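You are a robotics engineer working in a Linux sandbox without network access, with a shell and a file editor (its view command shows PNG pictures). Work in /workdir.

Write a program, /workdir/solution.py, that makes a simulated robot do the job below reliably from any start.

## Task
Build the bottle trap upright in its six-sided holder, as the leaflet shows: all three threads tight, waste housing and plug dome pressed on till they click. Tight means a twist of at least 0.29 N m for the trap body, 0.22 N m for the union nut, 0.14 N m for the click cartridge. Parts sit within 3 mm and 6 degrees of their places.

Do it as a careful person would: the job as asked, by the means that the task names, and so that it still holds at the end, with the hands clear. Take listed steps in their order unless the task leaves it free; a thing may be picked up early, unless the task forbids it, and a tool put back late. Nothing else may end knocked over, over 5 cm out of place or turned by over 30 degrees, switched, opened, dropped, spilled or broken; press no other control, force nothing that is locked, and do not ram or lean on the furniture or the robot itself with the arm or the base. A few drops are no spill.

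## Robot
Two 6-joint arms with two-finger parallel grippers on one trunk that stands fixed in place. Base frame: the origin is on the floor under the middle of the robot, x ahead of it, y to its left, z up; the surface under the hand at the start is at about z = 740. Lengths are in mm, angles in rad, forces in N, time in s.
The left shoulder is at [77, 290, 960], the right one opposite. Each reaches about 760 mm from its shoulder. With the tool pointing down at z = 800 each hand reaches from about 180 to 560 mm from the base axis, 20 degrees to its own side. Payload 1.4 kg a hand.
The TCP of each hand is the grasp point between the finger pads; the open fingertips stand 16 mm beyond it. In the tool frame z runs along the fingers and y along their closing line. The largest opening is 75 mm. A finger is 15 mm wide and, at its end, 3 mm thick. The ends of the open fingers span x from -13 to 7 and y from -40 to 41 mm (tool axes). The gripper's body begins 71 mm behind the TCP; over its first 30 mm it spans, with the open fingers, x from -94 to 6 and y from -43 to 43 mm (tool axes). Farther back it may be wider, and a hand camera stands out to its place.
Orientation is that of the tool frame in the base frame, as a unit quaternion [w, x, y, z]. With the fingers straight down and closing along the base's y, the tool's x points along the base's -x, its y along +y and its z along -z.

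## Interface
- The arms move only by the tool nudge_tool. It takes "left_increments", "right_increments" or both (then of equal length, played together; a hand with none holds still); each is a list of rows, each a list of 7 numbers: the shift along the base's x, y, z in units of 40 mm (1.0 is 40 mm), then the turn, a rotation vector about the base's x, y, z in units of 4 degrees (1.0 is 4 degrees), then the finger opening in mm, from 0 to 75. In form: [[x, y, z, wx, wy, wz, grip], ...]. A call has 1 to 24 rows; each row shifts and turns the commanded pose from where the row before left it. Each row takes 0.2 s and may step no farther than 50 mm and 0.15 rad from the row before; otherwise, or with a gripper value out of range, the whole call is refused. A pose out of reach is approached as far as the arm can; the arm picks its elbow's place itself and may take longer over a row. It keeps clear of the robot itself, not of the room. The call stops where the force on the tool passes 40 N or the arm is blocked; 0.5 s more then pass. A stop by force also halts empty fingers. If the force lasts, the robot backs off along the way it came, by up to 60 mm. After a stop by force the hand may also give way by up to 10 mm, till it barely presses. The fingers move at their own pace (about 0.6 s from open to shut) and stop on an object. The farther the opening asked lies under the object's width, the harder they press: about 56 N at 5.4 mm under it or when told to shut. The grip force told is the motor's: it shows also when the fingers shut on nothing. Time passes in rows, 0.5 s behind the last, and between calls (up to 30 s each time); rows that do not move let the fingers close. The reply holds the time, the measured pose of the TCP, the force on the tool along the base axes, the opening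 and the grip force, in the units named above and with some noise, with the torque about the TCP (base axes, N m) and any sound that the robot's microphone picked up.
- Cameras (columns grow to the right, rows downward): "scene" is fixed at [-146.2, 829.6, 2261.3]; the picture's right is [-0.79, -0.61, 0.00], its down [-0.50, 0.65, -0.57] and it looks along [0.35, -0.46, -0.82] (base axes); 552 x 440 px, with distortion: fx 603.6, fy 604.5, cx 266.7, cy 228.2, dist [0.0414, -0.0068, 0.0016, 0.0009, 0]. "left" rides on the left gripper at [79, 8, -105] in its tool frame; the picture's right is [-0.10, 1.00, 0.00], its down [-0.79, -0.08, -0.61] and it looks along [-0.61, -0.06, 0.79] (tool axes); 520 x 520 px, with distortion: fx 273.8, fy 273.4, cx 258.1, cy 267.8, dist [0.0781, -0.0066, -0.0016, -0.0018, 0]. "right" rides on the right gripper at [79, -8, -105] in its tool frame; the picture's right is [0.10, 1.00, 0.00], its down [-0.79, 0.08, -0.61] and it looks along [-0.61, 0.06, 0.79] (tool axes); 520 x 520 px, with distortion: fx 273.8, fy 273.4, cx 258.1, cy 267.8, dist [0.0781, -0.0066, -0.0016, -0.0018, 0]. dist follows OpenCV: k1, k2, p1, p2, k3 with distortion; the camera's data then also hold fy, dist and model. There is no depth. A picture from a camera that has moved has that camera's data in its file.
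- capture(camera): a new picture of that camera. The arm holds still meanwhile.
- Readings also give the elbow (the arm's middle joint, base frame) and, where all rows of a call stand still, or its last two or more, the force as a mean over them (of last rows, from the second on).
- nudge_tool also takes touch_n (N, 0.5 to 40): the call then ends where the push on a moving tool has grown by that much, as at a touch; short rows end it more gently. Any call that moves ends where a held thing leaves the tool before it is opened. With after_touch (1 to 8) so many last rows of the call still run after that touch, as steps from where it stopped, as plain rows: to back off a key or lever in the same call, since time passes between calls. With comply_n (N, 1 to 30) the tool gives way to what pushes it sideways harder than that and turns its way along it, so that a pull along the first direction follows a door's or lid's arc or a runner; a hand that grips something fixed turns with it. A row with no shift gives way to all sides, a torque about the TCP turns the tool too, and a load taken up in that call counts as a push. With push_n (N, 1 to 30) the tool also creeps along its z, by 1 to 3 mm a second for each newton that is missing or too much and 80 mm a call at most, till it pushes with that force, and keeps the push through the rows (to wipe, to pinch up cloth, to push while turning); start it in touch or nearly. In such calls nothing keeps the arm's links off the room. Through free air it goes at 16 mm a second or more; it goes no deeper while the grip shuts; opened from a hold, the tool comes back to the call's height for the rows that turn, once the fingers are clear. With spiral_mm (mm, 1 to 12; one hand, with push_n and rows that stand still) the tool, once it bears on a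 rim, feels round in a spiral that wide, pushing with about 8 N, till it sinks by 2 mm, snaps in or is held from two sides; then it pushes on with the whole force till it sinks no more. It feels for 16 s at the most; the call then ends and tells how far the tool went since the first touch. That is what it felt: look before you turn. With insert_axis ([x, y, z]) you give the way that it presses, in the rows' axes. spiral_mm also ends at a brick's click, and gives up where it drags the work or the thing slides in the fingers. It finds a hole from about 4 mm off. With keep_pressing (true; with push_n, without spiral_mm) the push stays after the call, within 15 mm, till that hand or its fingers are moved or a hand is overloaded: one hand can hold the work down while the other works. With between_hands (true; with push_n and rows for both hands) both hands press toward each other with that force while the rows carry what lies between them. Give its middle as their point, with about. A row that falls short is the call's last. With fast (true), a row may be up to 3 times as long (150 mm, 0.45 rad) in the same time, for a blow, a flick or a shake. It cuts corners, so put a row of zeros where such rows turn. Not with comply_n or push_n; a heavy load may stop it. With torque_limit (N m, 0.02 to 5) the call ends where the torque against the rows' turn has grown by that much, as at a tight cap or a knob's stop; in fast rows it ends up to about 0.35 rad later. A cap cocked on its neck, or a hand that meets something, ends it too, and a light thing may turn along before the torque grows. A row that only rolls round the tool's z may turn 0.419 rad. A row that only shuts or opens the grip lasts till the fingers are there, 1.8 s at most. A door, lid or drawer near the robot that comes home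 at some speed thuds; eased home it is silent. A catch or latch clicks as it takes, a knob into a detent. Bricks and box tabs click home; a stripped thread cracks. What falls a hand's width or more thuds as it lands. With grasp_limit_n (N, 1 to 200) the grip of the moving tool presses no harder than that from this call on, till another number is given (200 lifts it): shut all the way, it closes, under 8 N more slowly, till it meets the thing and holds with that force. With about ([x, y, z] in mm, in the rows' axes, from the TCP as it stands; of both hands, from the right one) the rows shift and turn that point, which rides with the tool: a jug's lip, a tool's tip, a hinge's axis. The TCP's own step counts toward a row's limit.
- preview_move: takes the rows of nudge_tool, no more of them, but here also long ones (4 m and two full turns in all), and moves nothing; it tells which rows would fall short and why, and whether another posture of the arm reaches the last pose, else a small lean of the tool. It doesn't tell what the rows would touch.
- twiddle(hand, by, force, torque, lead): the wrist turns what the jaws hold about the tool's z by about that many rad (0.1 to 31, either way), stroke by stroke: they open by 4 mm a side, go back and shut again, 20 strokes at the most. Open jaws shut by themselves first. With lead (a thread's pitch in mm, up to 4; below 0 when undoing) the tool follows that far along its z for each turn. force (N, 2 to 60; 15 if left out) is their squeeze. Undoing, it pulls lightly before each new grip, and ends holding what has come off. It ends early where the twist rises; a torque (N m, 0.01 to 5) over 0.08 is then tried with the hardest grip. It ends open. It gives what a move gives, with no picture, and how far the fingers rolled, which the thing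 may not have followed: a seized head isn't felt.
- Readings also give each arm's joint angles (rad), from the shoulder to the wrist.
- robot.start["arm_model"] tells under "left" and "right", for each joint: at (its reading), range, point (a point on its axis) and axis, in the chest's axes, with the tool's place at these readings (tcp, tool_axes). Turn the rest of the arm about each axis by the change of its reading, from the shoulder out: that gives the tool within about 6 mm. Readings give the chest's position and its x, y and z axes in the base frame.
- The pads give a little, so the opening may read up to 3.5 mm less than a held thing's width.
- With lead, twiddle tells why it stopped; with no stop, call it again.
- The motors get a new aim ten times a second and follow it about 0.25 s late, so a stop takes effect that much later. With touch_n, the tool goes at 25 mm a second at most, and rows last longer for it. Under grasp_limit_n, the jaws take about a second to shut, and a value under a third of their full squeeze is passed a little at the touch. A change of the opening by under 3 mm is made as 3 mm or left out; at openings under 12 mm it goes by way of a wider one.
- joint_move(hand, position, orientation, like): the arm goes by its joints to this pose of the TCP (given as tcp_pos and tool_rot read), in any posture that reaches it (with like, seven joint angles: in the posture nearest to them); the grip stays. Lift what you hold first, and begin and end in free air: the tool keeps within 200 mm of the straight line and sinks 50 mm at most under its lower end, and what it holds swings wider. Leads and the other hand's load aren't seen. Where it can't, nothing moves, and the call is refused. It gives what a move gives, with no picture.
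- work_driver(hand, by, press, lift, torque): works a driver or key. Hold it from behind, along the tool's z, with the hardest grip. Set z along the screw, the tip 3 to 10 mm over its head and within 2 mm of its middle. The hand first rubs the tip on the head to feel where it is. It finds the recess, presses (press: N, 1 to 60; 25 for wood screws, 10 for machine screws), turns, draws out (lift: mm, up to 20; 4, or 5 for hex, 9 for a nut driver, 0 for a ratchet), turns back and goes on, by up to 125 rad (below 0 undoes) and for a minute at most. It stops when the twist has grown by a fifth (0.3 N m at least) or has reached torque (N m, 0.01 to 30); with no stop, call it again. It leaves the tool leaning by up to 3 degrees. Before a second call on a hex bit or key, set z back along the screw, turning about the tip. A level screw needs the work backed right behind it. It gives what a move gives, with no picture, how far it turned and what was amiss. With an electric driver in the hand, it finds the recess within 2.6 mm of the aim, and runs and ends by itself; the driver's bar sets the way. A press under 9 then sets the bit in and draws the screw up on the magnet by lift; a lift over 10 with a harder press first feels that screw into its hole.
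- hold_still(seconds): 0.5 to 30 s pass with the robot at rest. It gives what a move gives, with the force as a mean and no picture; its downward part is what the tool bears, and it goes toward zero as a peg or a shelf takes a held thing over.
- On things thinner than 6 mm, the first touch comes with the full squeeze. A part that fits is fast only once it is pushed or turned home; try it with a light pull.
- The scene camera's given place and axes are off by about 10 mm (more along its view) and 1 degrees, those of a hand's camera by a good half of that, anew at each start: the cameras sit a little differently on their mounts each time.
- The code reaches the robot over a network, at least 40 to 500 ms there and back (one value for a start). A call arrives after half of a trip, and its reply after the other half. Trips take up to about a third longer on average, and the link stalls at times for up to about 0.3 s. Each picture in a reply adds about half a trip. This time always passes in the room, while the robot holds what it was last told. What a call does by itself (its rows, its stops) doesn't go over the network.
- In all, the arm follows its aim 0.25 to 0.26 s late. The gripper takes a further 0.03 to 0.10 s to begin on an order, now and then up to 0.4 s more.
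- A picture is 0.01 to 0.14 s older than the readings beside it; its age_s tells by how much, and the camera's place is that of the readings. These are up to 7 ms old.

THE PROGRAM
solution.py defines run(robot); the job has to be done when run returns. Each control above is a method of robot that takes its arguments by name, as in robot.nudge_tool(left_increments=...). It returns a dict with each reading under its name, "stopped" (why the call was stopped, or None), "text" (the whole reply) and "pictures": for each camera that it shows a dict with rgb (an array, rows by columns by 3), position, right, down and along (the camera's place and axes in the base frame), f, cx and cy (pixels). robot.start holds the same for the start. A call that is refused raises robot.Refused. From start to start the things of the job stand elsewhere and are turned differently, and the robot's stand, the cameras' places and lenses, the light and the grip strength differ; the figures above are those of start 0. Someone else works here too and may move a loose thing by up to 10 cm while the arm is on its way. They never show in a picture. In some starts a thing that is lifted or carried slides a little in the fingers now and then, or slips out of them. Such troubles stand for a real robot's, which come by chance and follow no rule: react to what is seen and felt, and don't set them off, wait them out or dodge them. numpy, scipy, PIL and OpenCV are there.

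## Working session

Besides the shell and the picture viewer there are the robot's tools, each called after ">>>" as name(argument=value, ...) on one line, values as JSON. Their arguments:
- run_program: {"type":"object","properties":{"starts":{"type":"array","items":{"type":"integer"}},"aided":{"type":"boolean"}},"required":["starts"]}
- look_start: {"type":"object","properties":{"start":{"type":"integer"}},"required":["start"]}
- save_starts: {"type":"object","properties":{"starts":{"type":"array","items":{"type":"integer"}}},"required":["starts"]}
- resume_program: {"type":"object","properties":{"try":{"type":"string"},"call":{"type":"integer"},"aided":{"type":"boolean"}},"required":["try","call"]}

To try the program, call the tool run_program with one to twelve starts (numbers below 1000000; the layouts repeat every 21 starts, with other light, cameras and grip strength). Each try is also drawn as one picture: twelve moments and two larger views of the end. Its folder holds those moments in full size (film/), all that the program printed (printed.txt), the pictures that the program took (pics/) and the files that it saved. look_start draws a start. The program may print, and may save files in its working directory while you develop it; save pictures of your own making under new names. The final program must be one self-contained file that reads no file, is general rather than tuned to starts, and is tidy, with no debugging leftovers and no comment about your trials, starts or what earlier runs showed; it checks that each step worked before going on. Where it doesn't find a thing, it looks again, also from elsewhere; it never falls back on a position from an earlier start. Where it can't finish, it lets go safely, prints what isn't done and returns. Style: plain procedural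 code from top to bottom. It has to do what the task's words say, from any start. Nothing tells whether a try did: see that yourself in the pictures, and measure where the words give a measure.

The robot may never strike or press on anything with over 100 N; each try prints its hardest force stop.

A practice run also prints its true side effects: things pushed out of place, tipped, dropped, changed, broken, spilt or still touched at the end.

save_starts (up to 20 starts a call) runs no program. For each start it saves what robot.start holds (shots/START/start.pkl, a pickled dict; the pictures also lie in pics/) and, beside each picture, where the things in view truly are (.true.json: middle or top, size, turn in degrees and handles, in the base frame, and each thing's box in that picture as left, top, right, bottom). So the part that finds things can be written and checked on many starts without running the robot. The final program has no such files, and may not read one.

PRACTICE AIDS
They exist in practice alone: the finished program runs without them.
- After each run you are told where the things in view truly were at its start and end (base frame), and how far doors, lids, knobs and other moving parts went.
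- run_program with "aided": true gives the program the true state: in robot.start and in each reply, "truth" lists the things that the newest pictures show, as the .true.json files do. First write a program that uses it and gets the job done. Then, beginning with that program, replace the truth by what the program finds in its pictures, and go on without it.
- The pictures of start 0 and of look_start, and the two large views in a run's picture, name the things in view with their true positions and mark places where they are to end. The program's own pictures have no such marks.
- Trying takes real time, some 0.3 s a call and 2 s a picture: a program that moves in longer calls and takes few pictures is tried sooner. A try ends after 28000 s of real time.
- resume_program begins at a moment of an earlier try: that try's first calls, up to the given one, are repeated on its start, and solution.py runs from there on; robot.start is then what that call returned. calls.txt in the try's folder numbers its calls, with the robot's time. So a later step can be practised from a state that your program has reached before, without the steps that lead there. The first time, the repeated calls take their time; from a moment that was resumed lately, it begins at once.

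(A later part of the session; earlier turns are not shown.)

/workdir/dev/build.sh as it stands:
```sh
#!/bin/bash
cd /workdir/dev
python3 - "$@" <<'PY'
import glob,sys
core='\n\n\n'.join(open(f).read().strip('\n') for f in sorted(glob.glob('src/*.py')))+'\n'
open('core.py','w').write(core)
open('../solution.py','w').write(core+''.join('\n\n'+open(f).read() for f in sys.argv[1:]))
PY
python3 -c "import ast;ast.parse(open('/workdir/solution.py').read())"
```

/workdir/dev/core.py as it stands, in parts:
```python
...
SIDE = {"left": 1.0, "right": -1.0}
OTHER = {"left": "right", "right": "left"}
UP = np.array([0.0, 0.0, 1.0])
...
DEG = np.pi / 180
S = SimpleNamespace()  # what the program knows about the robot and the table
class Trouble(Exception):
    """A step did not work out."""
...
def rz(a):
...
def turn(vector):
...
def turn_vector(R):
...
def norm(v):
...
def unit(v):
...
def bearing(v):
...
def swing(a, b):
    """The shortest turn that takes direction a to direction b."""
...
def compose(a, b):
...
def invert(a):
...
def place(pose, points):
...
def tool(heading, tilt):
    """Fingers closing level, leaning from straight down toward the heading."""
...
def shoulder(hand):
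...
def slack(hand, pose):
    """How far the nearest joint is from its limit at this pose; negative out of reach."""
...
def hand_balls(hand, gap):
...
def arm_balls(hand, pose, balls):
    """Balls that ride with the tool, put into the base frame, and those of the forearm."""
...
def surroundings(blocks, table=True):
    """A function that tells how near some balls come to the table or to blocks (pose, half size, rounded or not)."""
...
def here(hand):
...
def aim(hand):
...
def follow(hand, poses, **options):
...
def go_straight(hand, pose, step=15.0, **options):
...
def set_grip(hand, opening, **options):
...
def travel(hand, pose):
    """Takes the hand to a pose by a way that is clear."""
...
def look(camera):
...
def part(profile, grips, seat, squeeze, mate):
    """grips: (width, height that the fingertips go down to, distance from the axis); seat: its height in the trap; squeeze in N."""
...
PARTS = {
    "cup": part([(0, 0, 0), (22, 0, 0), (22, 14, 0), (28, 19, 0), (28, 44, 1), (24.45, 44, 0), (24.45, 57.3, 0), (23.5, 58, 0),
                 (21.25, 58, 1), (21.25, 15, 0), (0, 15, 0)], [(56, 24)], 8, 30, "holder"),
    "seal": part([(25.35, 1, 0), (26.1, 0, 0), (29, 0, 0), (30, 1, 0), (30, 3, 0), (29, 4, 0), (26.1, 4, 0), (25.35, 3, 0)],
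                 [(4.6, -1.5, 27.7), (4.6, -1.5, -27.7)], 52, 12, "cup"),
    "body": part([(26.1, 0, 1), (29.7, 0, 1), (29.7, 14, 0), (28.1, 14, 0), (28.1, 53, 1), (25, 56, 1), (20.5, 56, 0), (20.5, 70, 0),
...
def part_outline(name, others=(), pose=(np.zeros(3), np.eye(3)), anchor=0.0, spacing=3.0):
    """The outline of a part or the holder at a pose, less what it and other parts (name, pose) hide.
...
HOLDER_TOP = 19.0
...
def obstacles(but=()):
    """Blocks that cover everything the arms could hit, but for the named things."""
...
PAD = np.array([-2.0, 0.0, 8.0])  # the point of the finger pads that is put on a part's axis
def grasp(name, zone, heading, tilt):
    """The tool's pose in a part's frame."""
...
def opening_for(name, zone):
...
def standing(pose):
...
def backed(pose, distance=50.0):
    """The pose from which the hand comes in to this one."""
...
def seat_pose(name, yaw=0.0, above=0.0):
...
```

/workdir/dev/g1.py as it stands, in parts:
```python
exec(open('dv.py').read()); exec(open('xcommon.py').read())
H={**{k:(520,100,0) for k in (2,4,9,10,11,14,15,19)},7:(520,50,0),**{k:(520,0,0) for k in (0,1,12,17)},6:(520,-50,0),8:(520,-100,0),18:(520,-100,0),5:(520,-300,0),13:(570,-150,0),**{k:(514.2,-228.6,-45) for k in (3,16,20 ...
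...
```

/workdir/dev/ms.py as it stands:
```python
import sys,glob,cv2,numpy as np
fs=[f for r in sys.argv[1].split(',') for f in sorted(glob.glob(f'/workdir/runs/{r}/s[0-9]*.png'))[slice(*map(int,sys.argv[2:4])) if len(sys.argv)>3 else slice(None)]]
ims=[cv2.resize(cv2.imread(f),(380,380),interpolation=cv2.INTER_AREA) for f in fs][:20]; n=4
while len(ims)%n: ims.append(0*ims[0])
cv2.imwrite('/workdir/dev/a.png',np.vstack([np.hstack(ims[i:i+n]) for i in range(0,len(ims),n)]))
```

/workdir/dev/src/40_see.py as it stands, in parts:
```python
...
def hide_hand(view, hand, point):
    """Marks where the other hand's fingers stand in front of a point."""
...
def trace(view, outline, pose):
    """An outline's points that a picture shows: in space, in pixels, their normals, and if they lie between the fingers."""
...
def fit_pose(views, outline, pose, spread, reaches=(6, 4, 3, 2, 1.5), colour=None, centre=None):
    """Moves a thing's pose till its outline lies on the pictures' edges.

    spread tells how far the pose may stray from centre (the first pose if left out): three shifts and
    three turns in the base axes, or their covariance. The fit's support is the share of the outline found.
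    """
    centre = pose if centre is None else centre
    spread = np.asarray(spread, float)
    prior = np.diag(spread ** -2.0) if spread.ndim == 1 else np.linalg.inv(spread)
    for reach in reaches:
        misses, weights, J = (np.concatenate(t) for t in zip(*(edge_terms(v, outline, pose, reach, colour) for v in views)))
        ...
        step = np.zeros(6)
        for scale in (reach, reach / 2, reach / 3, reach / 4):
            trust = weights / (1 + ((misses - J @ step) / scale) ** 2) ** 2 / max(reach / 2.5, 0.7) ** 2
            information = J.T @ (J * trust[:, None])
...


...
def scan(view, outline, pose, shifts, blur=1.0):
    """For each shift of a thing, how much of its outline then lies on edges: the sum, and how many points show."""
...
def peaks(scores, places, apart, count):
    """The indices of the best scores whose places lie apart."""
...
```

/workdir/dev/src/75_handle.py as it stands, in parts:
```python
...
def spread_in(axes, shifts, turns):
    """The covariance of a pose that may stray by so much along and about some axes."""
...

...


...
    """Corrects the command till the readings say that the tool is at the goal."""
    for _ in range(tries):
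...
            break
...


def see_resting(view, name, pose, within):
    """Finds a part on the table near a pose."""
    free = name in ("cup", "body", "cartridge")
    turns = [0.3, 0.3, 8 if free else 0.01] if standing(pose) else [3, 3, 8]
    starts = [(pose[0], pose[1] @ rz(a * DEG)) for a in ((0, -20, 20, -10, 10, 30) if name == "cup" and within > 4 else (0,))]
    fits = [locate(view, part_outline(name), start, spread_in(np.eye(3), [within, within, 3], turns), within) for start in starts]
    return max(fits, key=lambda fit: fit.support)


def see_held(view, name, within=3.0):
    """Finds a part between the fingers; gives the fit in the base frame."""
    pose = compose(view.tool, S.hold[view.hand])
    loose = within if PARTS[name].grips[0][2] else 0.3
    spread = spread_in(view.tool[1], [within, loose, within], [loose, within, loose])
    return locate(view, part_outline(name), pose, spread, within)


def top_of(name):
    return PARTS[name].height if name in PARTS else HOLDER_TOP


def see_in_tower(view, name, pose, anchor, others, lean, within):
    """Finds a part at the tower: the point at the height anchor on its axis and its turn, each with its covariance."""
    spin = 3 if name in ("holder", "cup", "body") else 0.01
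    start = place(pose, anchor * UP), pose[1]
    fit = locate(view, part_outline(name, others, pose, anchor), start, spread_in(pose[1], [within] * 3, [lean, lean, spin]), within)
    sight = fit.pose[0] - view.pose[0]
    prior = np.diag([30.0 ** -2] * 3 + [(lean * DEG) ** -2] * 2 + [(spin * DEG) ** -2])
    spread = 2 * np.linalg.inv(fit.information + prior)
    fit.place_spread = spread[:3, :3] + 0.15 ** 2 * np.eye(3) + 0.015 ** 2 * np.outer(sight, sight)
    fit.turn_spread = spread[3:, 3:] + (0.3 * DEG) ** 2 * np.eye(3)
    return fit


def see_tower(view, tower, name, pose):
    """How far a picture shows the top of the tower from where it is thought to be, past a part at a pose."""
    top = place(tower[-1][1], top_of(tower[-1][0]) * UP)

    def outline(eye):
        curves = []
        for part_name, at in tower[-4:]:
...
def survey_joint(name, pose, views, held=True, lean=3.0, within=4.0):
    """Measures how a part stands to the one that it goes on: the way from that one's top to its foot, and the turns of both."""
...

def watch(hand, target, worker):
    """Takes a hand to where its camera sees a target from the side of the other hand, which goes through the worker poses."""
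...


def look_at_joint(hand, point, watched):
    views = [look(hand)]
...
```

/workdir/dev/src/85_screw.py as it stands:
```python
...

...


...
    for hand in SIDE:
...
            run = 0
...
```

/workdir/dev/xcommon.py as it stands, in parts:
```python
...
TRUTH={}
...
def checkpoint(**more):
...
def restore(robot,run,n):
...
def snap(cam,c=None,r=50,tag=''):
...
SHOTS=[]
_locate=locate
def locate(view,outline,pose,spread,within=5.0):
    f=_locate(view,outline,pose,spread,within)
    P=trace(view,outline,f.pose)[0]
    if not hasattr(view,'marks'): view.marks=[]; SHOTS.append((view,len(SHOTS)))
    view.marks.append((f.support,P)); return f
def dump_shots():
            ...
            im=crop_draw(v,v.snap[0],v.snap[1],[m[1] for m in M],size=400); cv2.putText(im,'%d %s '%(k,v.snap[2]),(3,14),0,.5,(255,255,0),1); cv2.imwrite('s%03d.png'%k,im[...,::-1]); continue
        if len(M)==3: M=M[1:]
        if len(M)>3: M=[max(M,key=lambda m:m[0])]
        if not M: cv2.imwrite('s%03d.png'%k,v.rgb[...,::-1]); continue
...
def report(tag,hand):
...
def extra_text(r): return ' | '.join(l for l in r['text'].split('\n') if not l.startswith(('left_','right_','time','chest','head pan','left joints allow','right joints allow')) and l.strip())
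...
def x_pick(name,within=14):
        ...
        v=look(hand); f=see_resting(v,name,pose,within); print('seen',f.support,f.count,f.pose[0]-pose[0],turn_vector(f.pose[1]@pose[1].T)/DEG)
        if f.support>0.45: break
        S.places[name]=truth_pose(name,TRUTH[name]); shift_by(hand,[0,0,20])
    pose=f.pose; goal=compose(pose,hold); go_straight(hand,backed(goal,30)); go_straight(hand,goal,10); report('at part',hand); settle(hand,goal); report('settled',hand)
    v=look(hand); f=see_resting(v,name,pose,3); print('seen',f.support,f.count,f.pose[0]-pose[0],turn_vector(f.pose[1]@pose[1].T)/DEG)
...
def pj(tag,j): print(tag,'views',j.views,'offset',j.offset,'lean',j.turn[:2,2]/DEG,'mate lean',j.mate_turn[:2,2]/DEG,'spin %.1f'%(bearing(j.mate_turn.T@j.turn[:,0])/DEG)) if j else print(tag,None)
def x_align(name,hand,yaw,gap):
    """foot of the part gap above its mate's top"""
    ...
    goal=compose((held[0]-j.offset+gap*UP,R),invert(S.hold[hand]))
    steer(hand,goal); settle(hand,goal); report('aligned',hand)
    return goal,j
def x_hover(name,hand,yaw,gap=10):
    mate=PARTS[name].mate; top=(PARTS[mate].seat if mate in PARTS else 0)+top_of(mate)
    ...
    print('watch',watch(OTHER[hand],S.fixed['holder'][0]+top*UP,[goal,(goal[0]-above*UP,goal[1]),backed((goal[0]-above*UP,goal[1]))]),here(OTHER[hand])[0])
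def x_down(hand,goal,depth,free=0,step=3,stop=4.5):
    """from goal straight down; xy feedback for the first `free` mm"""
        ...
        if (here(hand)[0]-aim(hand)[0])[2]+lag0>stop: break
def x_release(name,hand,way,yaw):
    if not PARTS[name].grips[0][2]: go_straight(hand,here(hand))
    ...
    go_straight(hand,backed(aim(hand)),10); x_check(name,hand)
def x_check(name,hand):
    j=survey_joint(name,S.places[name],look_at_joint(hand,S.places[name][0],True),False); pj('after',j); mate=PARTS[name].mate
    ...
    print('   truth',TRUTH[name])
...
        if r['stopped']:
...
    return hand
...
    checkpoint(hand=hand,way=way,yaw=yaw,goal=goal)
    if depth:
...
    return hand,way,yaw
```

```bash
cd /workdir/dev
python3 - <<'E'
s=open('src/75_handle.py').read()
i,j=s.index('def settle'),s.index('def see_resting')
s=s[:i]+'''def steer(hand, goal, step=5.0):
    """Goes straight to a pose, allowing for how far the tool now trails its command."""
    (at, R), command = here(hand), aim(hand)
    return go_straight(hand, (command[0] + goal[0] - at, goal[1] @ R.T @ command[1]), step)


def settle(hand, goal, within=(0.5, 0.5, 0.8), tries=6):
    """Corrects the command till the readings say that the tool is at the goal."""
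    for _ in range(tries):
        (at, R), command = here(hand), aim(hand)
        if norm((goal[0] - at) / within) < 1:
            break
        follow(hand, [(command[0] + 0.6 * (goal[0] - at), turn(0.4 * turn_vector(goal[1] @ R.T)) @ command[1])])


'''+s[j:]
open('src/75_handle.py','w').write(s)
open('src/85_screw.py','w').write('''# ---------------------------------------------------------------- screwing

def stroke_pose(name, foot, heading, tilt):
    return compose((foot, np.eye(3)), grasp(name, 0, heading, tilt))


def plan_strokes(name, foot):
    """The hand, lean and first and last heading for the longest strokes round a part."""
    nearest, plans = surroundings(obstacles([name])), []
    for hand in SIDE:
        balls = hand_balls(hand, opening_for(name, 0))
        headings = bearing(foot - shoulder(hand)) + np.arange(-110, 111, 5) * DEG
        for tilt in (0, 12, 22, 30, 37, 45, 52, 60, 68, 76):
            run = 0
            for heading in headings:
                pose = stroke_pose(name, foot, heading, tilt * DEG)
                fine = min(slack(hand, pose), slack(hand, backed(pose, 30)) + 0.04) > 0.1 and nearest(arm_balls(hand, pose, balls)) > -0.5
                run = run + 1 if fine else 0
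                plans.append((min(run, 27) + 0.05 * run - 0.15 * abs(tilt - 22), hand, tilt * DEG, heading, run - 1))
    _, hand, tilt, first, steps = max(plans)
    if steps < 5:
        raise Trouble(f"no room to turn the {name}")
    spare = max(steps - 26, 0) * 2.5 * DEG
    return hand, tilt, first - spare, first - steps * 5 * DEG + spare
''')
s=open('xcommon.py').read()
s=s[:s.index('def stroke_pose')]
s=s.replace("settle(hand,goal,0.7)","settle(hand,goal)")
s=s.replace("at,Rh=here(hand); c=aim(hand); go_straight(hand,(c[0]+goal[0]-at,goal[1]@Rh.T@c[1]),3);","steer(hand,goal);")
s+='''def tr(n): t=TRUTH[n]; return '%s %s yaw %s tilt %s z %s'%(n,t['centre'][:2],t['yaw'],t['tilt'],t['foot_top_z'])
def x_screw(name,foot,pitch,limit,target,strokes=12,step=5):
    hand,tilt,hi,lo=plan_strokes(name,foot); print('strokes',hand,tilt/DEG,hi/DEG,lo/DEG); op=min(PARTS[name].grips[0][0]+14,75); S.grip[hand]=op
    travel(hand,backed(stroke_pose(name,foot,hi,tilt),30)); v=look(hand)
    tower=[("holder", S.fixed["holder"])] + [(o, S.places[o] if o!=name else (foot,S.places[o][1])) for o in S.built]
    sh=see_tower(v,tower[:-1] if name=='body' else tower,'seal',S.places['seal']); print('shift',sh); foot=foot+sh*[1,1,0.5]
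    g=stroke_pose(name,foot,hi,tilt); go_straight(hand,g,8); settle(hand,g); bias=aim(hand)[0]-here(hand)[0]; tot=0
    for k in range(strokes):
        set_grip(hand,0,grasp_limit_n=200); R0=here(hand)[1]; n=int((hi-lo)/(step*DEG))+1
        r=follow(hand,[stroke_pose(name,foot+bias-[0,0,1+pitch*(hi-a)/6.283],a,tilt) for a in np.linspace(hi,lo,n+1)[1:]],torque_limit=limit)
        t=-turn_vector(here(hand)[1]@R0.T)[2]; tot+=t; foot=foot-[0,0,pitch*t/6.283]
        snap(hand,None,60); print('stroke %.0f tot %.0f'%(t/DEG,tot/DEG),'T',r[hand+'_torque'],'F',r[hand+'_contact_force'],S.gap[hand],tr(name),extra_text(r))
        a=bearing(-aim(hand)[1][:,0]) 
        if r['stopped']:
            checkpoint(hand=hand,tilt=tilt)
            for j in range(40):
                c=aim(hand); Q=rz(-1.5*DEG); r=follow(hand,[(foot+Q@(c[0]-foot),Q@c[1])]); print('  %.1f'%(-turn_vector(here(hand)[1]@R0.T)[2]/DEG),r[hand+'_torque'],S.gap[hand],extra_text(r))
                if r[hand+'_torque'][2]>target or r['stopped'] or 'crack' in r['text']: break
            go_straight(hand,here(hand)); set_grip(hand,op); go_straight(hand,backed(aim(hand)),10); return hand
        set_grip(hand,op); follow(hand,[stroke_pose(name,foot+bias,b,tilt) for b in np.linspace(a,hi,int((hi-a)/0.12)+2)[1:]])
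    return hand
def x_step(name,depth,gaps=(6,3)):
    hand,way,yaw=x_pick(name); print(tr(name)); x_hover(name,hand,yaw)
    for g in gaps: goal,j=x_align(name,hand,yaw,g)
    checkpoint(hand=hand,way=way,yaw=yaw,goal=goal)
    if depth:
        x_down(hand,goal,depth,gaps[-1],2.5,3.5); held=compose(here(hand),S.hold[hand]); pj('down',survey_joint(name,held,look_at_joint(hand,held[0],True))); print(tr(name)); checkpoint(hand=hand,way=way,yaw=yaw)
    return hand,way,yaw
'''
open('xcommon.py','w').write(s)
E
cat > e5.py <<'E'
def run(robot):
    try:
        m=restore(robot,'016_start19',280); name='body'; hand=m['hand']; go_straight(hand,backed(aim(hand)),10)
        S.places[name]=seat_pose(name,100*DEG); x_screw(name,S.places[name][0],3,0.25,0.7); S.places[name]=seat_pose(name,90*DEG); checkpoint()
        hand,way,yaw=x_step('tube',75); x_release('tube',hand,way,yaw); checkpoint()
    finally: dump_shots()
E
./build.sh xcommon.py e5.py
```

```text
(no output)
```

>>> resume_program(try="016_start19", call=280, aided=true)

```text
start 19: the program ran to its end; ended at 482 s after 64 calls; force stops 0; side effects: none; picture: runs/018_start19/film.png
truly, at the start (base frame, mm): trap cup middle [647.0, 428.0, 769.0], turned 82.0 degrees; cup seal middle [465.0, -67.0, 756.0], turned -90.0 degrees; dip tube middle [522.0, 420.0, 790.0], turned -92.0 degrees; cone washer middle [463.0, -145.0, 758.0], turned -93.0 degrees; basin gasket middle [607.0, -31.0, 744.0], turned -7.0 degrees; waste strainer middle [302.0, -277.0, 751.0], turned 104.0 degrees; trap body middle [423.0, 502.0, 766.0], turned 141.0 degrees; union nut middle [358.0, 261.0, 752.0], turned 175.0 degrees; waste housing middle [365.0, 160.0, 764.0], turned -86.0 degrees; click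 cartridge middle [410.0, 5.0, 751.0], turned -144.0 degrees; plug dome middle [616.0, -311.0, 751.0], turned 50.0 degrees
truly, at the end (base frame, mm): trap cup middle [520.0, 100.0, 777.0], turned 28.0 degrees; cup seal middle [521.0, 100.0, 794.0], turned -21.0 degrees; dip tube middle [533.0, 98.0, 907.0], turned -120.0 degrees; cone washer middle [463.0, -145.0, 758.0], turned -93.0 degrees; basin gasket middle [607.0, -31.0, 744.0], turned -7.0 degrees; waste strainer middle [302.0, -277.0, 751.0], turned 104.0 degrees; trap body middle [520.0, 108.0, 832.0], turned 90.0 degrees; union nut middle [358.0, 261.0, 752.0], turned 175.0 degrees; waste housing middle [365.0, 160.0, 764.0], turned -86.0 degrees; click cartridge middle [410.0, 5.0, 751.0], turned -144.0 degrees; plug dome middle [616.0, -311.0, 751.0], turned 50.0 degrees; leaflet middle [813.0, 90.0, 873.0], turned -95.0 degrees
977 136 [ 1.06  0.48 -2.18] [-0.01 -0.04 -0.  ]
settled    t447 at [523.96 415.58 827.14] lag [ 0.77  0.   -1.28] [-0.28  0.15  0.73] F [-3.0, -1.0, 0.0] T [-0.01, 0.01, -0.01] gap 50.0 0.0  
hold err [0.6  0.12 0.2 ]
closed     t449 at [524.65 416.38 827.74] lag [ 0.08 -0.8  -1.88] [-0.3   0.28  0.71] F [1.0, 0.5, 2.0] T [0.01, 0.03, -0.02] gap 30.5 29.7  
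lifted     t452 at [510.28 412.51 876.97] lag [ 0.16 -0.32  1.08] [-0.11 -0.28  0.76] F [3.7, 2.1, -2.4] T [-0.01, -0.06, -0.04] gap 30.5 29.5  
held 0.5948394967153144 136 [ 2.57 -0.21 -1.69] [ 0.1   0.29 -0.06]
tube [506.0, 416.0] yaw -92.0 tilt 1 z [788.0, 889.0]
hover      t457 at [519.54  97.24 967.06] lag [1.44 0.73 1.01] [-0.24 -0.11  0.95] F [4.1, -1.3, 1.0] T [0.05, 0.03, -0.03] gap 30.5 29.4  
watch True [471.94   8.55 911.74]
joint views 2 offset [-2.93  0.07 10.03] lean [ 1.45 -0.64] mate lean [0.42 0.48] spin 141.8
   truth [518.0, 99.0, 928.0] [878.0, 979.0] 0 {'name': 'trap body', 'centre': [520.0, 108.0, 832.0], 'size': [77.0, 60.0, 72.0], 'yaw': 90.0, 'tilt': 0, 'foot_top_z': [796.0, 868.0]}
aligned    t468 at [519.89  98.32 962.61] lag [ 1.33 -0.77  0.16] [-0.41 -0.29  0.51] F [0.4, -0.6, 0.9] T [-0.01, -0.02, 0.02] gap 30.5 30.0  
joint views 2 offset [ 1.56 -1.31  1.51] lean [ 0.07 -0.16] mate lean [0.38 0.35] spin 141.5
   truth [519.0, 100.0, 924.0] [874.0, 975.0] 1 {'name': 'trap body', 'centre': [520.0, 108.0, 832.0], 'size': [77.0, 60.0, 72.0], 'yaw': 90.0, 'tilt': 0, 'foot_top_z': [796.0, 868.0]}
aligned    t471 at [517.98  99.75 964.29] lag [ 1.65 -0.67  0.82] [-0.41 -0.05  0.73] F [7.0, -3.5, 1.1] T [0.05, 0.03, -0.02] gap 30.5 30.0  
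CHECKPOINT 332 t 471.1
  2.5 moved [-0.24 -0.13 -2.03] F [8.2, -2.9, 0.0] T [0.04, 0.06, -0.03]  
  5.0 moved [ 0.05  0.88 -5.13] F [3.0, -1.7, 0.1] T [0.03, 0.0, 0.03]  
  7.5 moved [-0.27  0.79 -7.52] F [2.2, -1.5, 0.1] T [0.03, 0.06, 0.04]  
 10.0 moved [-0.39  0.91 -7.79] F [4.5, -3.1, 4.8] T [0.03, 0.14, 0.02]  
 12.5 moved [ 0.37  0.72 -8.55] F [2.2, -1.4, 6.5] T [0.05, 0.17, 0.02]  
down views 2 offset [-2.19  0.64  0.69] lean [-1.03  0.48] mate lean [0.3  0.54] spin 141.5
tube [517.0, 101.0] yaw -129.0 tilt 1 z [868.0, 969.0]
CHECKPOINT 339 t 475.9
after views 1 offset [  1.11   0.48 -45.66] lean [ 2.93 -0.31] mate lean [0.08 0.49] spin 142.1
   seat seen 81.8 model 82
   truth {'name': 'dip tube', 'centre': [533.0, 98.0, 907.0], 'size': [32.0, 32.0, 100.0], 'yaw': -120.0, 'tilt': 17, 'foot_top_z': [853.0, 961.0]}
CHECKPOINT 344 t 481.3
```

```bash
cd /workdir; head -c 4200 runs/018_start19/printed.txt | cut -c1-230; cd dev;  python3 ms.py 018_start19
```

```text
strokes left 22.0 41.331668552463576 -88.66833144753643
shift [-0.49 -1.1  -0.07]
stroke 13 tot 13 T [0.01, -0.02, 0.01] F [-4.4, 2.4, 0.3] 40.0 body [520.0, 109.0] yaw 92.0 tilt 0 z [796.0, 868.0] stopped in row 5 (left hand): the torque grew by the amount asked; the commanded pose is now the measured one
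CHECKPOINT 289 t 419.0
  14.4 [0.01, 0.06, 0.06] 40.0 
  15.0 [0.0, 0.11, 0.3] 40.0 
  15.3 [0.09, 0.15, 0.5] 40.0 
  15.9 [0.07, 0.09, 0.65] 40.0 
  17.6 [0.13, 0.2, 0.67] 39.7 
  19.3 [0.13, 0.18, 0.62] 39.7 
  20.8 [0.1, 0.09, 0.59] 39.4 
  22.4 [0.08, 0.1, 0.53] 39.4 
  24.5 [0.07, -0.02, 0.45] 39.2 
  25.7 [0.11, 0.09, 0.47] 38.9 
  26.1 [0.08, 0.11, 0.65] 38.9 
  27.0 [0.09, -0.04, 0.9] 38.9 
CHECKPOINT 304 t 434.9
== tube left 0 [105.  30.] -127.97949334957399
seen 0.4486401273907716 136 [ 6.03 -3.6  -0.91] [-0.08 -0.04  0.  ]
== tube left 0 [105.  30.] -127.97949334957399
seen 0.454502856358188 136 [ 6.3  -3.46 -1.43] [-0.03 -0.03  0.  ]
at part    t444 at [520.82 415.54 830.74] lag [ 1.83 -0.24 -1.88] [-0.05 -0.21  0.8 ] F [-2.7, 0.1, 0.6] T [0.03, 0.01, -0.04] gap 50.0 0.0  
settled    t445 at [522.57 415.29 829.28] lag [ 1.18 -0.14 -1.55] [-0.26  0.15  0.72] F [3.3, 1.7, 0.9] T [-0.07, 0.07, -0.03] gap 50.0 0.1  
seen 0.40905497659960977 136 [ 1.06  0.48 -2.18] [-0.01 -0.04 -0.  ]
settled    t447 at [523.96 415.58 827.14] lag [ 0.77  0.   -1.28] [-0.28  0.15  0.73] F [-3.0, -1.0, 0.0] T [-0.01, 0.01, -0.01] gap 50.0 0.0  
hold err [0.6  0.12 0.2 ]
closed     t449 at [524.65 416.38 827.74] lag [ 0.08 -0.8  -1.88] [-0.3   0.28  0.71] F [1.0, 0.5, 2.0] T [0.01, 0.03, -0.02] gap 30.5 29.7  
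lifted     t452 at [510.28 412.51 876.97] lag [ 0.16 -0.32  1.08] [-0.11 -0.28  0.76] F [3.7, 2.1, -2.4] T [-0.01, -0.06, -0.04] gap 30.5 29.5  
held 0.5948394967153144 136 [ 2.57 -0.21 -1.69] [ 0.1   0.29 -0.06]
tube [506.0, 416.0] yaw -92.0 tilt 1 z [788.0, 889.0]
hover      t457 at [519.54  97.24 967.06] lag [1.44 0.73 1.01] [-0.24 -0.11  0.95] F [4.1, -1.3, 1.0] T [0.05, 0.03, -0.03] gap 30.5 29.4  
watch True [471.94   8.55 911.74]
joint views 2 offset [-2.93  0.07 10.03] lean [ 1.45 -0.64] mate lean [0.42 0.48] spin 141.8
   truth [518.0, 99.0, 928.0] [878.0, 979.0] 0 {'name': 'trap body', 'centre': [520.0, 108.0, 832.0], 'size': [77.0, 60.0, 72.0], 'yaw': 90.0, 'tilt': 0, 'foot_top_z': [796.0, 868.0]}
aligned    t468 at [519.89  98.32 962.61] lag [ 1.33 -0.77  0.16] [-0.41 -0.29  0.51] F [0.4, -0.6, 0.9] T [-0.01, -0.02, 0.02] gap 30.5 30.0  
joint views 2 offset [ 1.56 -1.31  1.51] lean [ 0.07 -0.16] mate lean [0.38 0.35] spin 141.5
   truth [519.0, 100.0, 924.0] [874.0, 975.0] 1 {'name': 'trap body', 'centre': [520.0, 108.0, 832.0], 'size': [77.0, 60.0, 72.0], 'yaw': 90.0, 'tilt': 0, 'foot_top_z': [796.0, 868.0]}
aligned    t471 at [517.98  99.75 964.29] lag [ 1.65 -0.67  0.82] [-0.41 -0.05  0.73] F [7.0, -3.5, 1.1] T [0.05, 0.03, -0.02] gap 30.5 30.0  
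CHECKPOINT 332 t 471.1
  2.5 moved [-0.24 -0.13 -2.03] F [8.2, -2.9, 0.0] T [0.04, 0.06, -0.03]  
  5.0 moved [ 0.05  0.88 -5.13] F [3.0, -1.7, 0.1] T [0.03, 0.0, 0.03]  
  7.5 moved [-0.27  0.79 -7.52] F [2.2, -1.5, 0.1] T [0.03, 0.06, 0.04]  
 10.0 moved [-0.39  0.91 -7.79] F [4.5, -3.1, 4.8] T [0.03, 0.14, 0.02]  
 12.5 moved [ 0.37  0.72 -8.55] F [2.2, -1.4, 6.5] T [0.05, 0.17, 0.02]  
down views 2 offset [-2.19  0.64  0.69] lean [-1.03  0.48] mate lean [0.3  0.54] spin 141.5
tube [517.0, 101.0] yaw -129.0 tilt 1 z [868.0, 969.0]
CHECKPOINT 339 t 475.9
after views 1 offset [  1.11   0.48 -45.66] lean [ 2.93 -0.31] mate lean [0.08 0.49] spin 142.1
   seat seen 81.8 model 82
   truth {'name': 'dip tube', 'centre': [533.0, 98.0, 907.0], 'size': [32.0, 32.0, 100.0], 'yaw': -120.0, 'tilt': 17, 'foot_top_z': [853.0, 961.0]}
CHECKPOINT 344 t 481.3
```

View /workdir/dev/a.png

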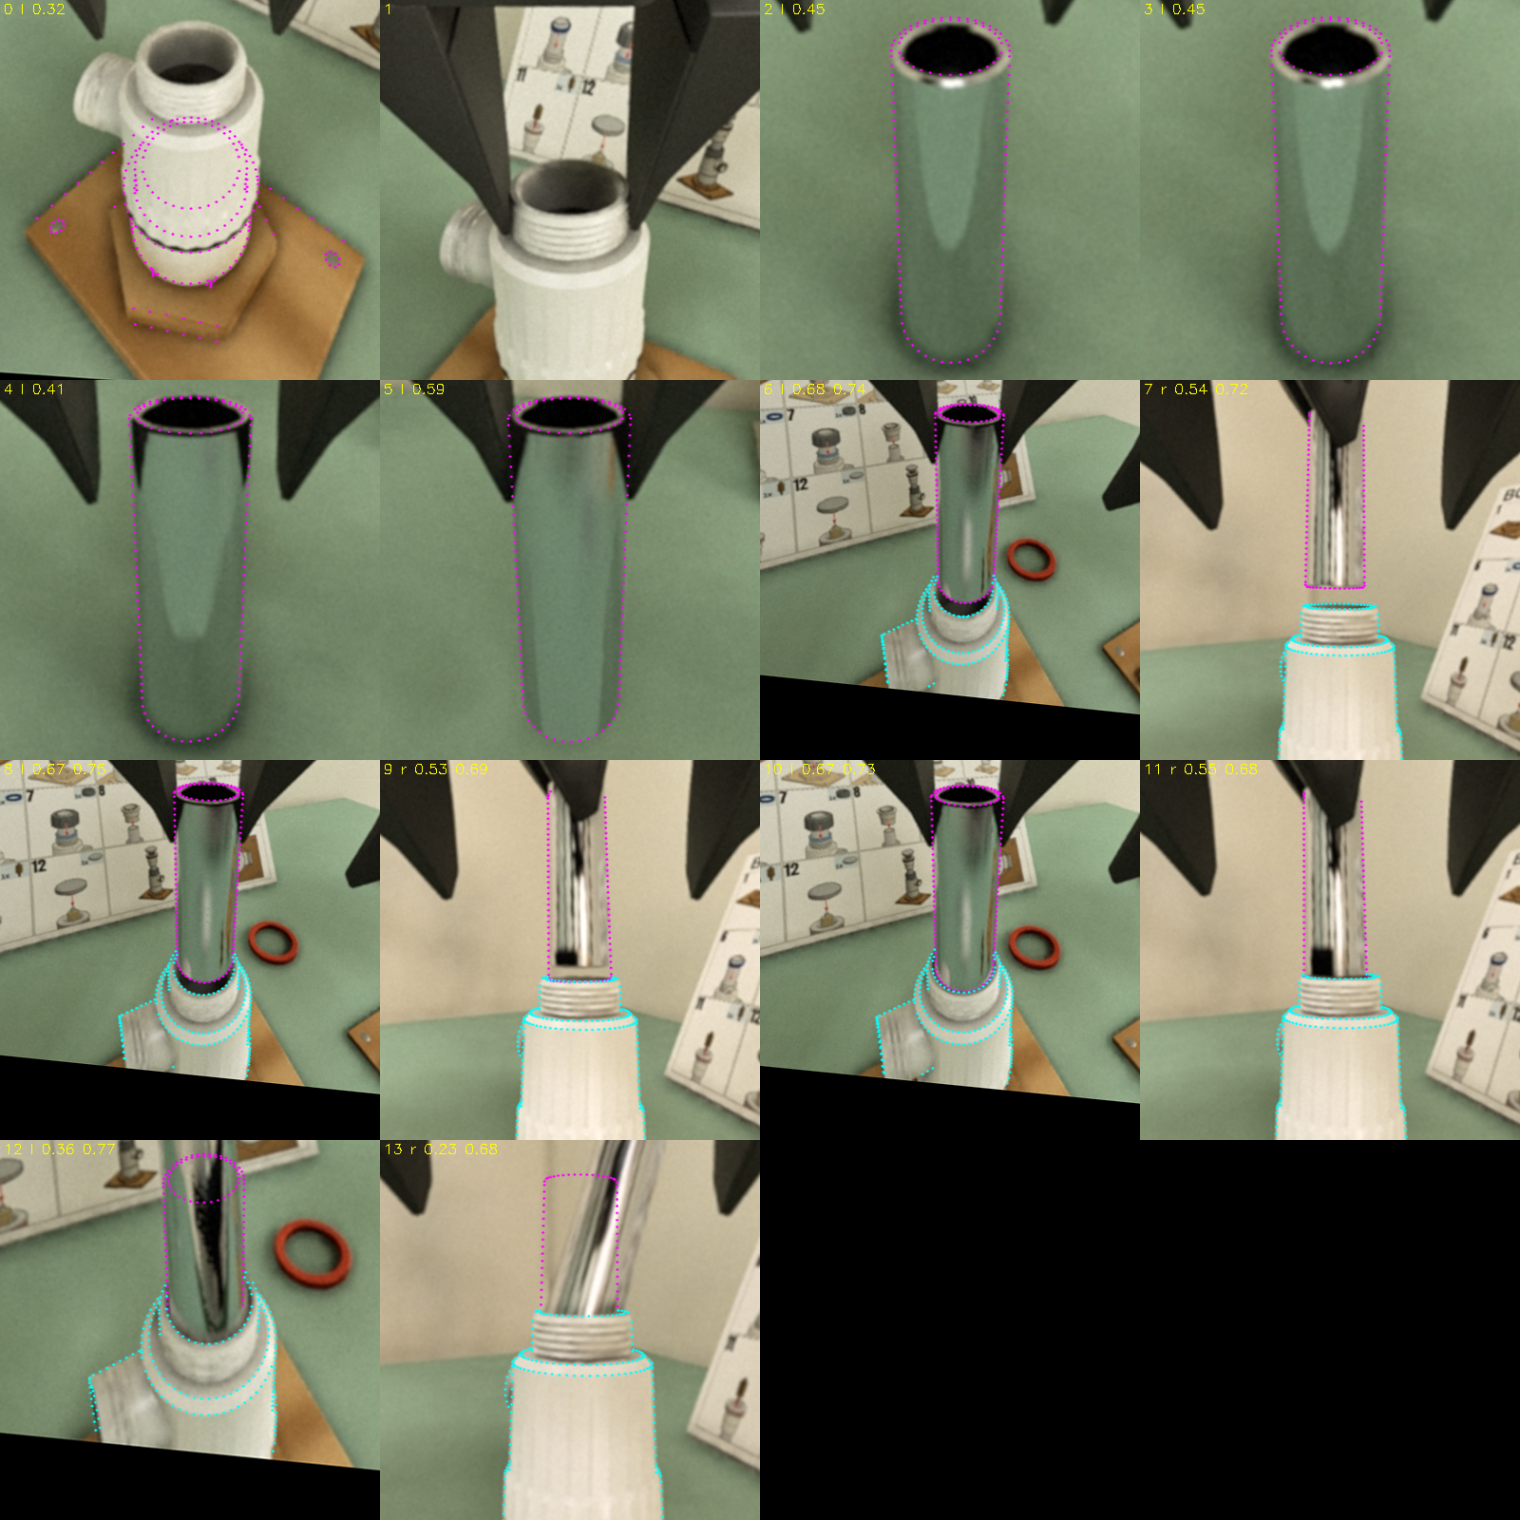

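```bash
cd /workdir/dev
grep CHECK ../runs/018_start19/printed.txt; python3 - <<'E'
s=open('src/40_see.py').read()
s=s[:s.index('def locate(')]+'''def locate(views, outline, pose, spread, within=5.0):
    """Finds a thing that lies within so many mm of a pose; spread is as for fit_pose."""
    sight = pose[0] - views[0].pose[0]
    step = max(1.4 * norm(sight) / views[0].lens["f"], within / (14 if len(views) == 1 else 7))
    axes = swing(views[0].pose[1][:, 2], unit(sight)) @ views[0].pose[1]
    across = np.arange(-int(within / step), int(within / step) + 1) * step
    along = np.array([-0.7, 0, 0.7]) * within if len(views) == 1 else across
    shifts = np.stack(np.meshgrid(across, across, along), -1).reshape(-1, 3) @ axes.T
    spread = np.asarray(spread, float)
    covariance = np.diag(spread ** 2) if spread.ndim == 1 else spread
    eyes = np.array([place(invert(pose), view.pose[0]) for view in views])
    shown = [outline(eye) for eye in eyes]

    def frozen(eye):
        return shown[norm(eyes - eye).argmin()]

    total, count = np.sum([scan(view, frozen, pose, shifts) for view in views], 0)
    scores = total / max(count.max(), 1) - 0.01 * (shifts @ np.linalg.inv(covariance[:3, :3] + step ** 2 * np.eye(3)) * shifts).sum(1)
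    reaches = (4, 3, 2, 1.5) if within > 2 else (2.5, 2, 1.5)
    fits = [fit_pose(views, frozen, (pose[0] + shifts[k], pose[1]), spread, reaches, centre=pose) for k in peaks(scores, shifts, 2.5 * step, 3)]
    best = max(fits, key=lambda fit: fit.support * min(fit.count / max(count.max(), 1) + 0.2, 1) - 0.01 * fit.strayed)
    return fit_pose(views, outline, best.pose, spread, (2, 1.5), centre=pose)
'''
s=s.replace("/ max(reach / 2.5, 0.7) ** 2","/ max(reach / 2, 1.0) ** 2")
open('src/40_see.py','w').write(s)

s=open('src/75_handle.py').read()
i,j=s.index('def see_resting'),s.index('def watch')
s=s[:i]+'''def see_resting(view, name, pose, within):
    """Finds a part on the table near a pose."""
    free = name in ("cup", "body", "cartridge")
    turns = [0.3, 0.3, 8 if free else 0.01] if standing(pose) else [3, 3, 8]
    starts = [(pose[0], pose[1] @ rz(a * DEG)) for a in ((0, -20, 20, -10, 10, 30) if name == "cup" and within > 4 else (0,))]
    fits = [locate([view], part_outline(name), start, spread_in(np.eye(3), [within, within, 1.5], turns), within) for start in starts]
    return max(fits, key=lambda fit: fit.support)


def see_held(view, name):
    """Finds a part between the fingers: where it should be, unless it clearly has slid."""
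    pose, outline = compose(view.tool, S.hold[view.hand]), part_outline(name)
    loose = 3 if PARTS[name].grips[0][2] else 0.3
    kept = locate([view], outline, pose, spread_in(view.tool[1], [0.7, loose / 3, 0.7], [loose / 2, loose / 2, loose / 2]), 2)
    slid = [locate([view], outline, (pose[0] + shift, turn(angle * view.tool[1][:, 1]) @ pose[1]),
                   spread_in(view.tool[1], [5, loose, 5], [loose, 5, loose]), 9)
            for angle in np.array([0, -7, 7]) * DEG
            for shift in [(turn(angle * view.tool[1][:, 1]) - np.eye(3)) @ (pose[0] - place(view.tool, PAD))]]
    best = max(slid, key=lambda fit: fit.support)
    return best if best.support > kept.support + 0.08 else kept


def top_of(name):
    return PARTS[name].height if name in PARTS else HOLDER_TOP


def tower():
    return [("holder", S.fixed["holder"])] + [(name, S.places[name]) for name in S.built]


def register(view, others):
    """Corrects a picture's camera by where it shows the tower, past other parts; gives the correction."""
    firm = [entry for entry in tower() if entry[0] not in ("tube", "washer", "cartridge", *dict(others))]
    top = place(firm[-1][1], top_of(firm[-1][0]) * UP)

    def outline(eye):
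        curves = []
        for name, at in firm[-4:]:
            screens = [entry for entry in {**dict(tower()[1:]), **dict(others)}.items() if entry[0] != name]
            points, tangents = part_outline(name, screens, at, spacing=4)(place(invert(at), eye + top))
            curves.append((place(at, points) - top, tangents @ at[1].T))
        return [np.vstack(c) for c in zip(*curves)]

    fit = locate([view], outline, (top, np.eye(3)), [3] * 3 + [0.4 * DEG] * 3, 6)
    shift = top - fit.pose[0] if fit.support > 0.35 and fit.count > 20 else np.zeros(3)
    view.pose, view.tool = (view.pose[0] + shift, view.pose[1]), (view.tool[0] + shift, view.tool[1])
    return shift


def see_in_tower(views, name, pose, anchor, others, within, lean):
    """Finds a part at the tower; the fit is for the point at the height anchor on its axis."""
    spread = spread_in(pose[1], [within / 2] * 3, [lean, lean, 3 if name in ("holder", "cup", "body") else 0.01])
    screens = [entry for entry in {**dict(tower()[1:]), **dict(others)}.items() if entry[0] != name]
    fit = locate(views, part_outline(name, screens, pose, anchor), (place(pose, anchor * UP), pose[1]), spread, within)
    fit.point, fit.pose = fit.pose[0], (place(fit.pose, -anchor * UP), fit.pose[1])
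    return fit


'''+s[j:]
s=s[:s.index('def look_at_joint')]+'''def look_at_tower(hand, watched, others):
    """Pictures of the tower from a hand and from the other one, if it watches, and how the first had to be corrected."""
    views = [look(hand)] + [look(OTHER[hand]) for _ in range(watched)]
    for view in views[1:]:
        hide_hand(view, hand, S.fixed["holder"][0])
    return views, [register(view, others) for view in views][0]


def line_up(name, hand, yaw, watched):
    """Measures how the held part stands over the one that it goes on.

    Gives the tool's pose at which the part's foot is level with that one's top, and true over it.
    """
    mate = PARTS[name].mate
    base, carried, goal = dict(tower())[mate], None, None
    for trial in range(4):
        pose = compose(here(hand), carried or S.hold[hand])
        views, shift = look_at_tower(hand, watched, [(name, pose)])
        pose = pose if carried else (pose[0] + shift, pose[1])
        lower = see_in_tower(views, mate, base, top_of(mate), [(name, pose)], *((1.5, 0.5) if carried or mate != "tube" else (5, 2)))
        upper = see_in_tower(views, name, pose, 0, [(mate, lower.pose)], *((1.5, 0.5) if carried else (5, 1.0)))
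        if min(lower.support, upper.support) < 0.3:
            raise Trouble(f"the {name} doesn't show over the {mate}")
        base, carried, before = lower.pose, compose(invert(here(hand)), upper.pose), goal
        R = base[1] @ rz(yaw) if name == "cup" else swing(upper.pose[1][:, 2], base[1][:, 2] if mate == "tube" else UP) @ upper.pose[1]
        goal = compose((lower.point, R), invert(carried))
        if before and norm(place(goal, carried[0]) - place(before, carried[0])) < 0.7:
            break
        above = goal[0] + (10 - trial) * R[:, 2], goal[1]
        steer(hand, above)
        settle(hand, above, (1, 1, 2))
    return goal, R[:, 2]


def lower(hand, start, axis, depth, free=0.0):
    """Lowers the tool along an axis, steering it for the first free mm; gives how far it got."""
    done, sag = 0.0, (aim(hand)[0] - here(hand)[0]) @ axis
    top = aim(hand)[0] @ axis + (start[0] - here(hand)[0]) @ axis
    while done < depth + 2.5:
        at, R = aim(hand)
        miss = start[0] - here(hand)[0]
        aside = 0.6 * (miss - (miss @ axis) * axis) * (done <= free)
        done += 5 if free + 6 < done < depth - 8 or done < free - 8 else 2.5
        reply = follow(hand, [(at + aside + (top - done - at @ axis) * axis, R)])
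        if (here(hand)[0] - aim(hand)[0]) @ axis + sag > 3.8 or reply["stopped"]:
            break
    return (start[0] - here(hand)[0]) @ axis
'''
open('src/75_handle.py','w').write(s)

s=open('xcommon.py').read()
s=s.replace('''def locate(view,outline,pose,spread,within=5.0):
    f=_locate(view,outline,pose,spread,within)
    P=trace(view,outline,f.pose)[0]
    if not hasattr(view,'marks'): view.marks=[]; SHOTS.append((view,len(SHOTS)))
    view.marks.append((f.support,P)); return f''','''def locate(views,outline,pose,spread,within=5.0):
    f=_locate(views,outline,pose,spread,within)
    for view in views:
        P=trace(view,outline,f.pose)[0]
        if not hasattr(view,'marks'): view.marks=[]; SHOTS.append((view,len(SHOTS)))
        view.marks.append((f.support,P))
    return f
_sit=see_in_tower
def see_in_tower(views,name,pose,anchor,*a):
    f=_sit(views,name,pose,anchor,*a); print('   see',name,'%.2f/%d'%(f.support,f.count),'moved',f.point-place(pose,anchor*UP),'at',f.point-S.fixed['holder'][0],'lean',f.pose[1][:2,2]/DEG,'| truth',tr(name) if name in TRUTH else ''); return f
_reg=register
def register(view,others):
    s=_reg(view,others); print('   reg',view.hand,s,'%.2f/%d'%(view.marks[-1][0],len(view.marks[-1][1]))); view.marks=[]; return s''')
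s=s.replace("        if len(M)==3: M=M[1:]\n","")
i,j=s.index('def pj('),s.index('def x_hover')
s=s[:i]+s[j:]
i,j=s.index('def x_down'),s.index('def x_release')
s=s[:i]+s[j:]
i,j=s.index('def x_check'),s.index('def tr(')
s=s[:i]+'''def x_check(name,hand,within=5):
    views,_=look_at_tower(hand,True,[(name,S.places[name])]); f=see_in_tower(views,name,S.places[name],top_of(name)/2,[],within,2); return f
'''+s[j:]
s=s.replace("def x_hover(name,hand,yaw,gap=10):","def x_hover(name,hand,yaw,gap=13):")
s=s.replace("sh=see_tower(v,tower[:-1] if name=='body' else tower,'seal',S.places['seal']);","sh=-register(v,[(name,(foot,S.places[name][1]))]);")
s=s[:s.index('def x_step')]+'''def x_step(name,depth,free=0):
    hand,way,yaw=x_pick(name); print(tr(name)); x_hover(name,hand,yaw); checkpoint(hand=hand,way=way,yaw=yaw)
    goal,axis=line_up(name,hand,yaw,True); start=goal[0]+2*axis,goal[1]; steer(hand,start,3); settle(hand,start); checkpoint(hand=hand,way=way,yaw=yaw,goal=goal,axis=axis)
    if depth:
        d=lower(hand,start,axis,depth+2,free+2)-2; report('down %.1f'%d,hand); look(hand); print(tr(name)); checkpoint(hand=hand,way=way,yaw=yaw,goal=goal,axis=axis)
    return hand,way,yaw
'''
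s=s.replace("if f.support>0.45: break","if f.support>0.35: break")
open('xcommon.py','w').write(s)
E
cat > e5.py <<'E'
def run(robot):
    try:
        m=restore(robot,'018_start19',307)
        hand,way,yaw=x_step('tube',75); x_release('tube',hand,way,yaw); checkpoint()
    finally: dump_shots()
E
./build.sh xcommon.py e5.py; ls ../runs/018_start19/*.pkl
```

```text
CHECKPOINT 289 t 419.0
CHECKPOINT 304 t 434.9
CHECKPOINT 332 t 471.1
CHECKPOINT 339 t 475.9
CHECKPOINT 344 t 481.3
../runs/018_start19/state_289.pkl
../runs/018_start19/state_304.pkl
../runs/018_start19/state_332.pkl
../runs/018_start19/state_339.pkl
../runs/018_start19/state_344.pkl
```

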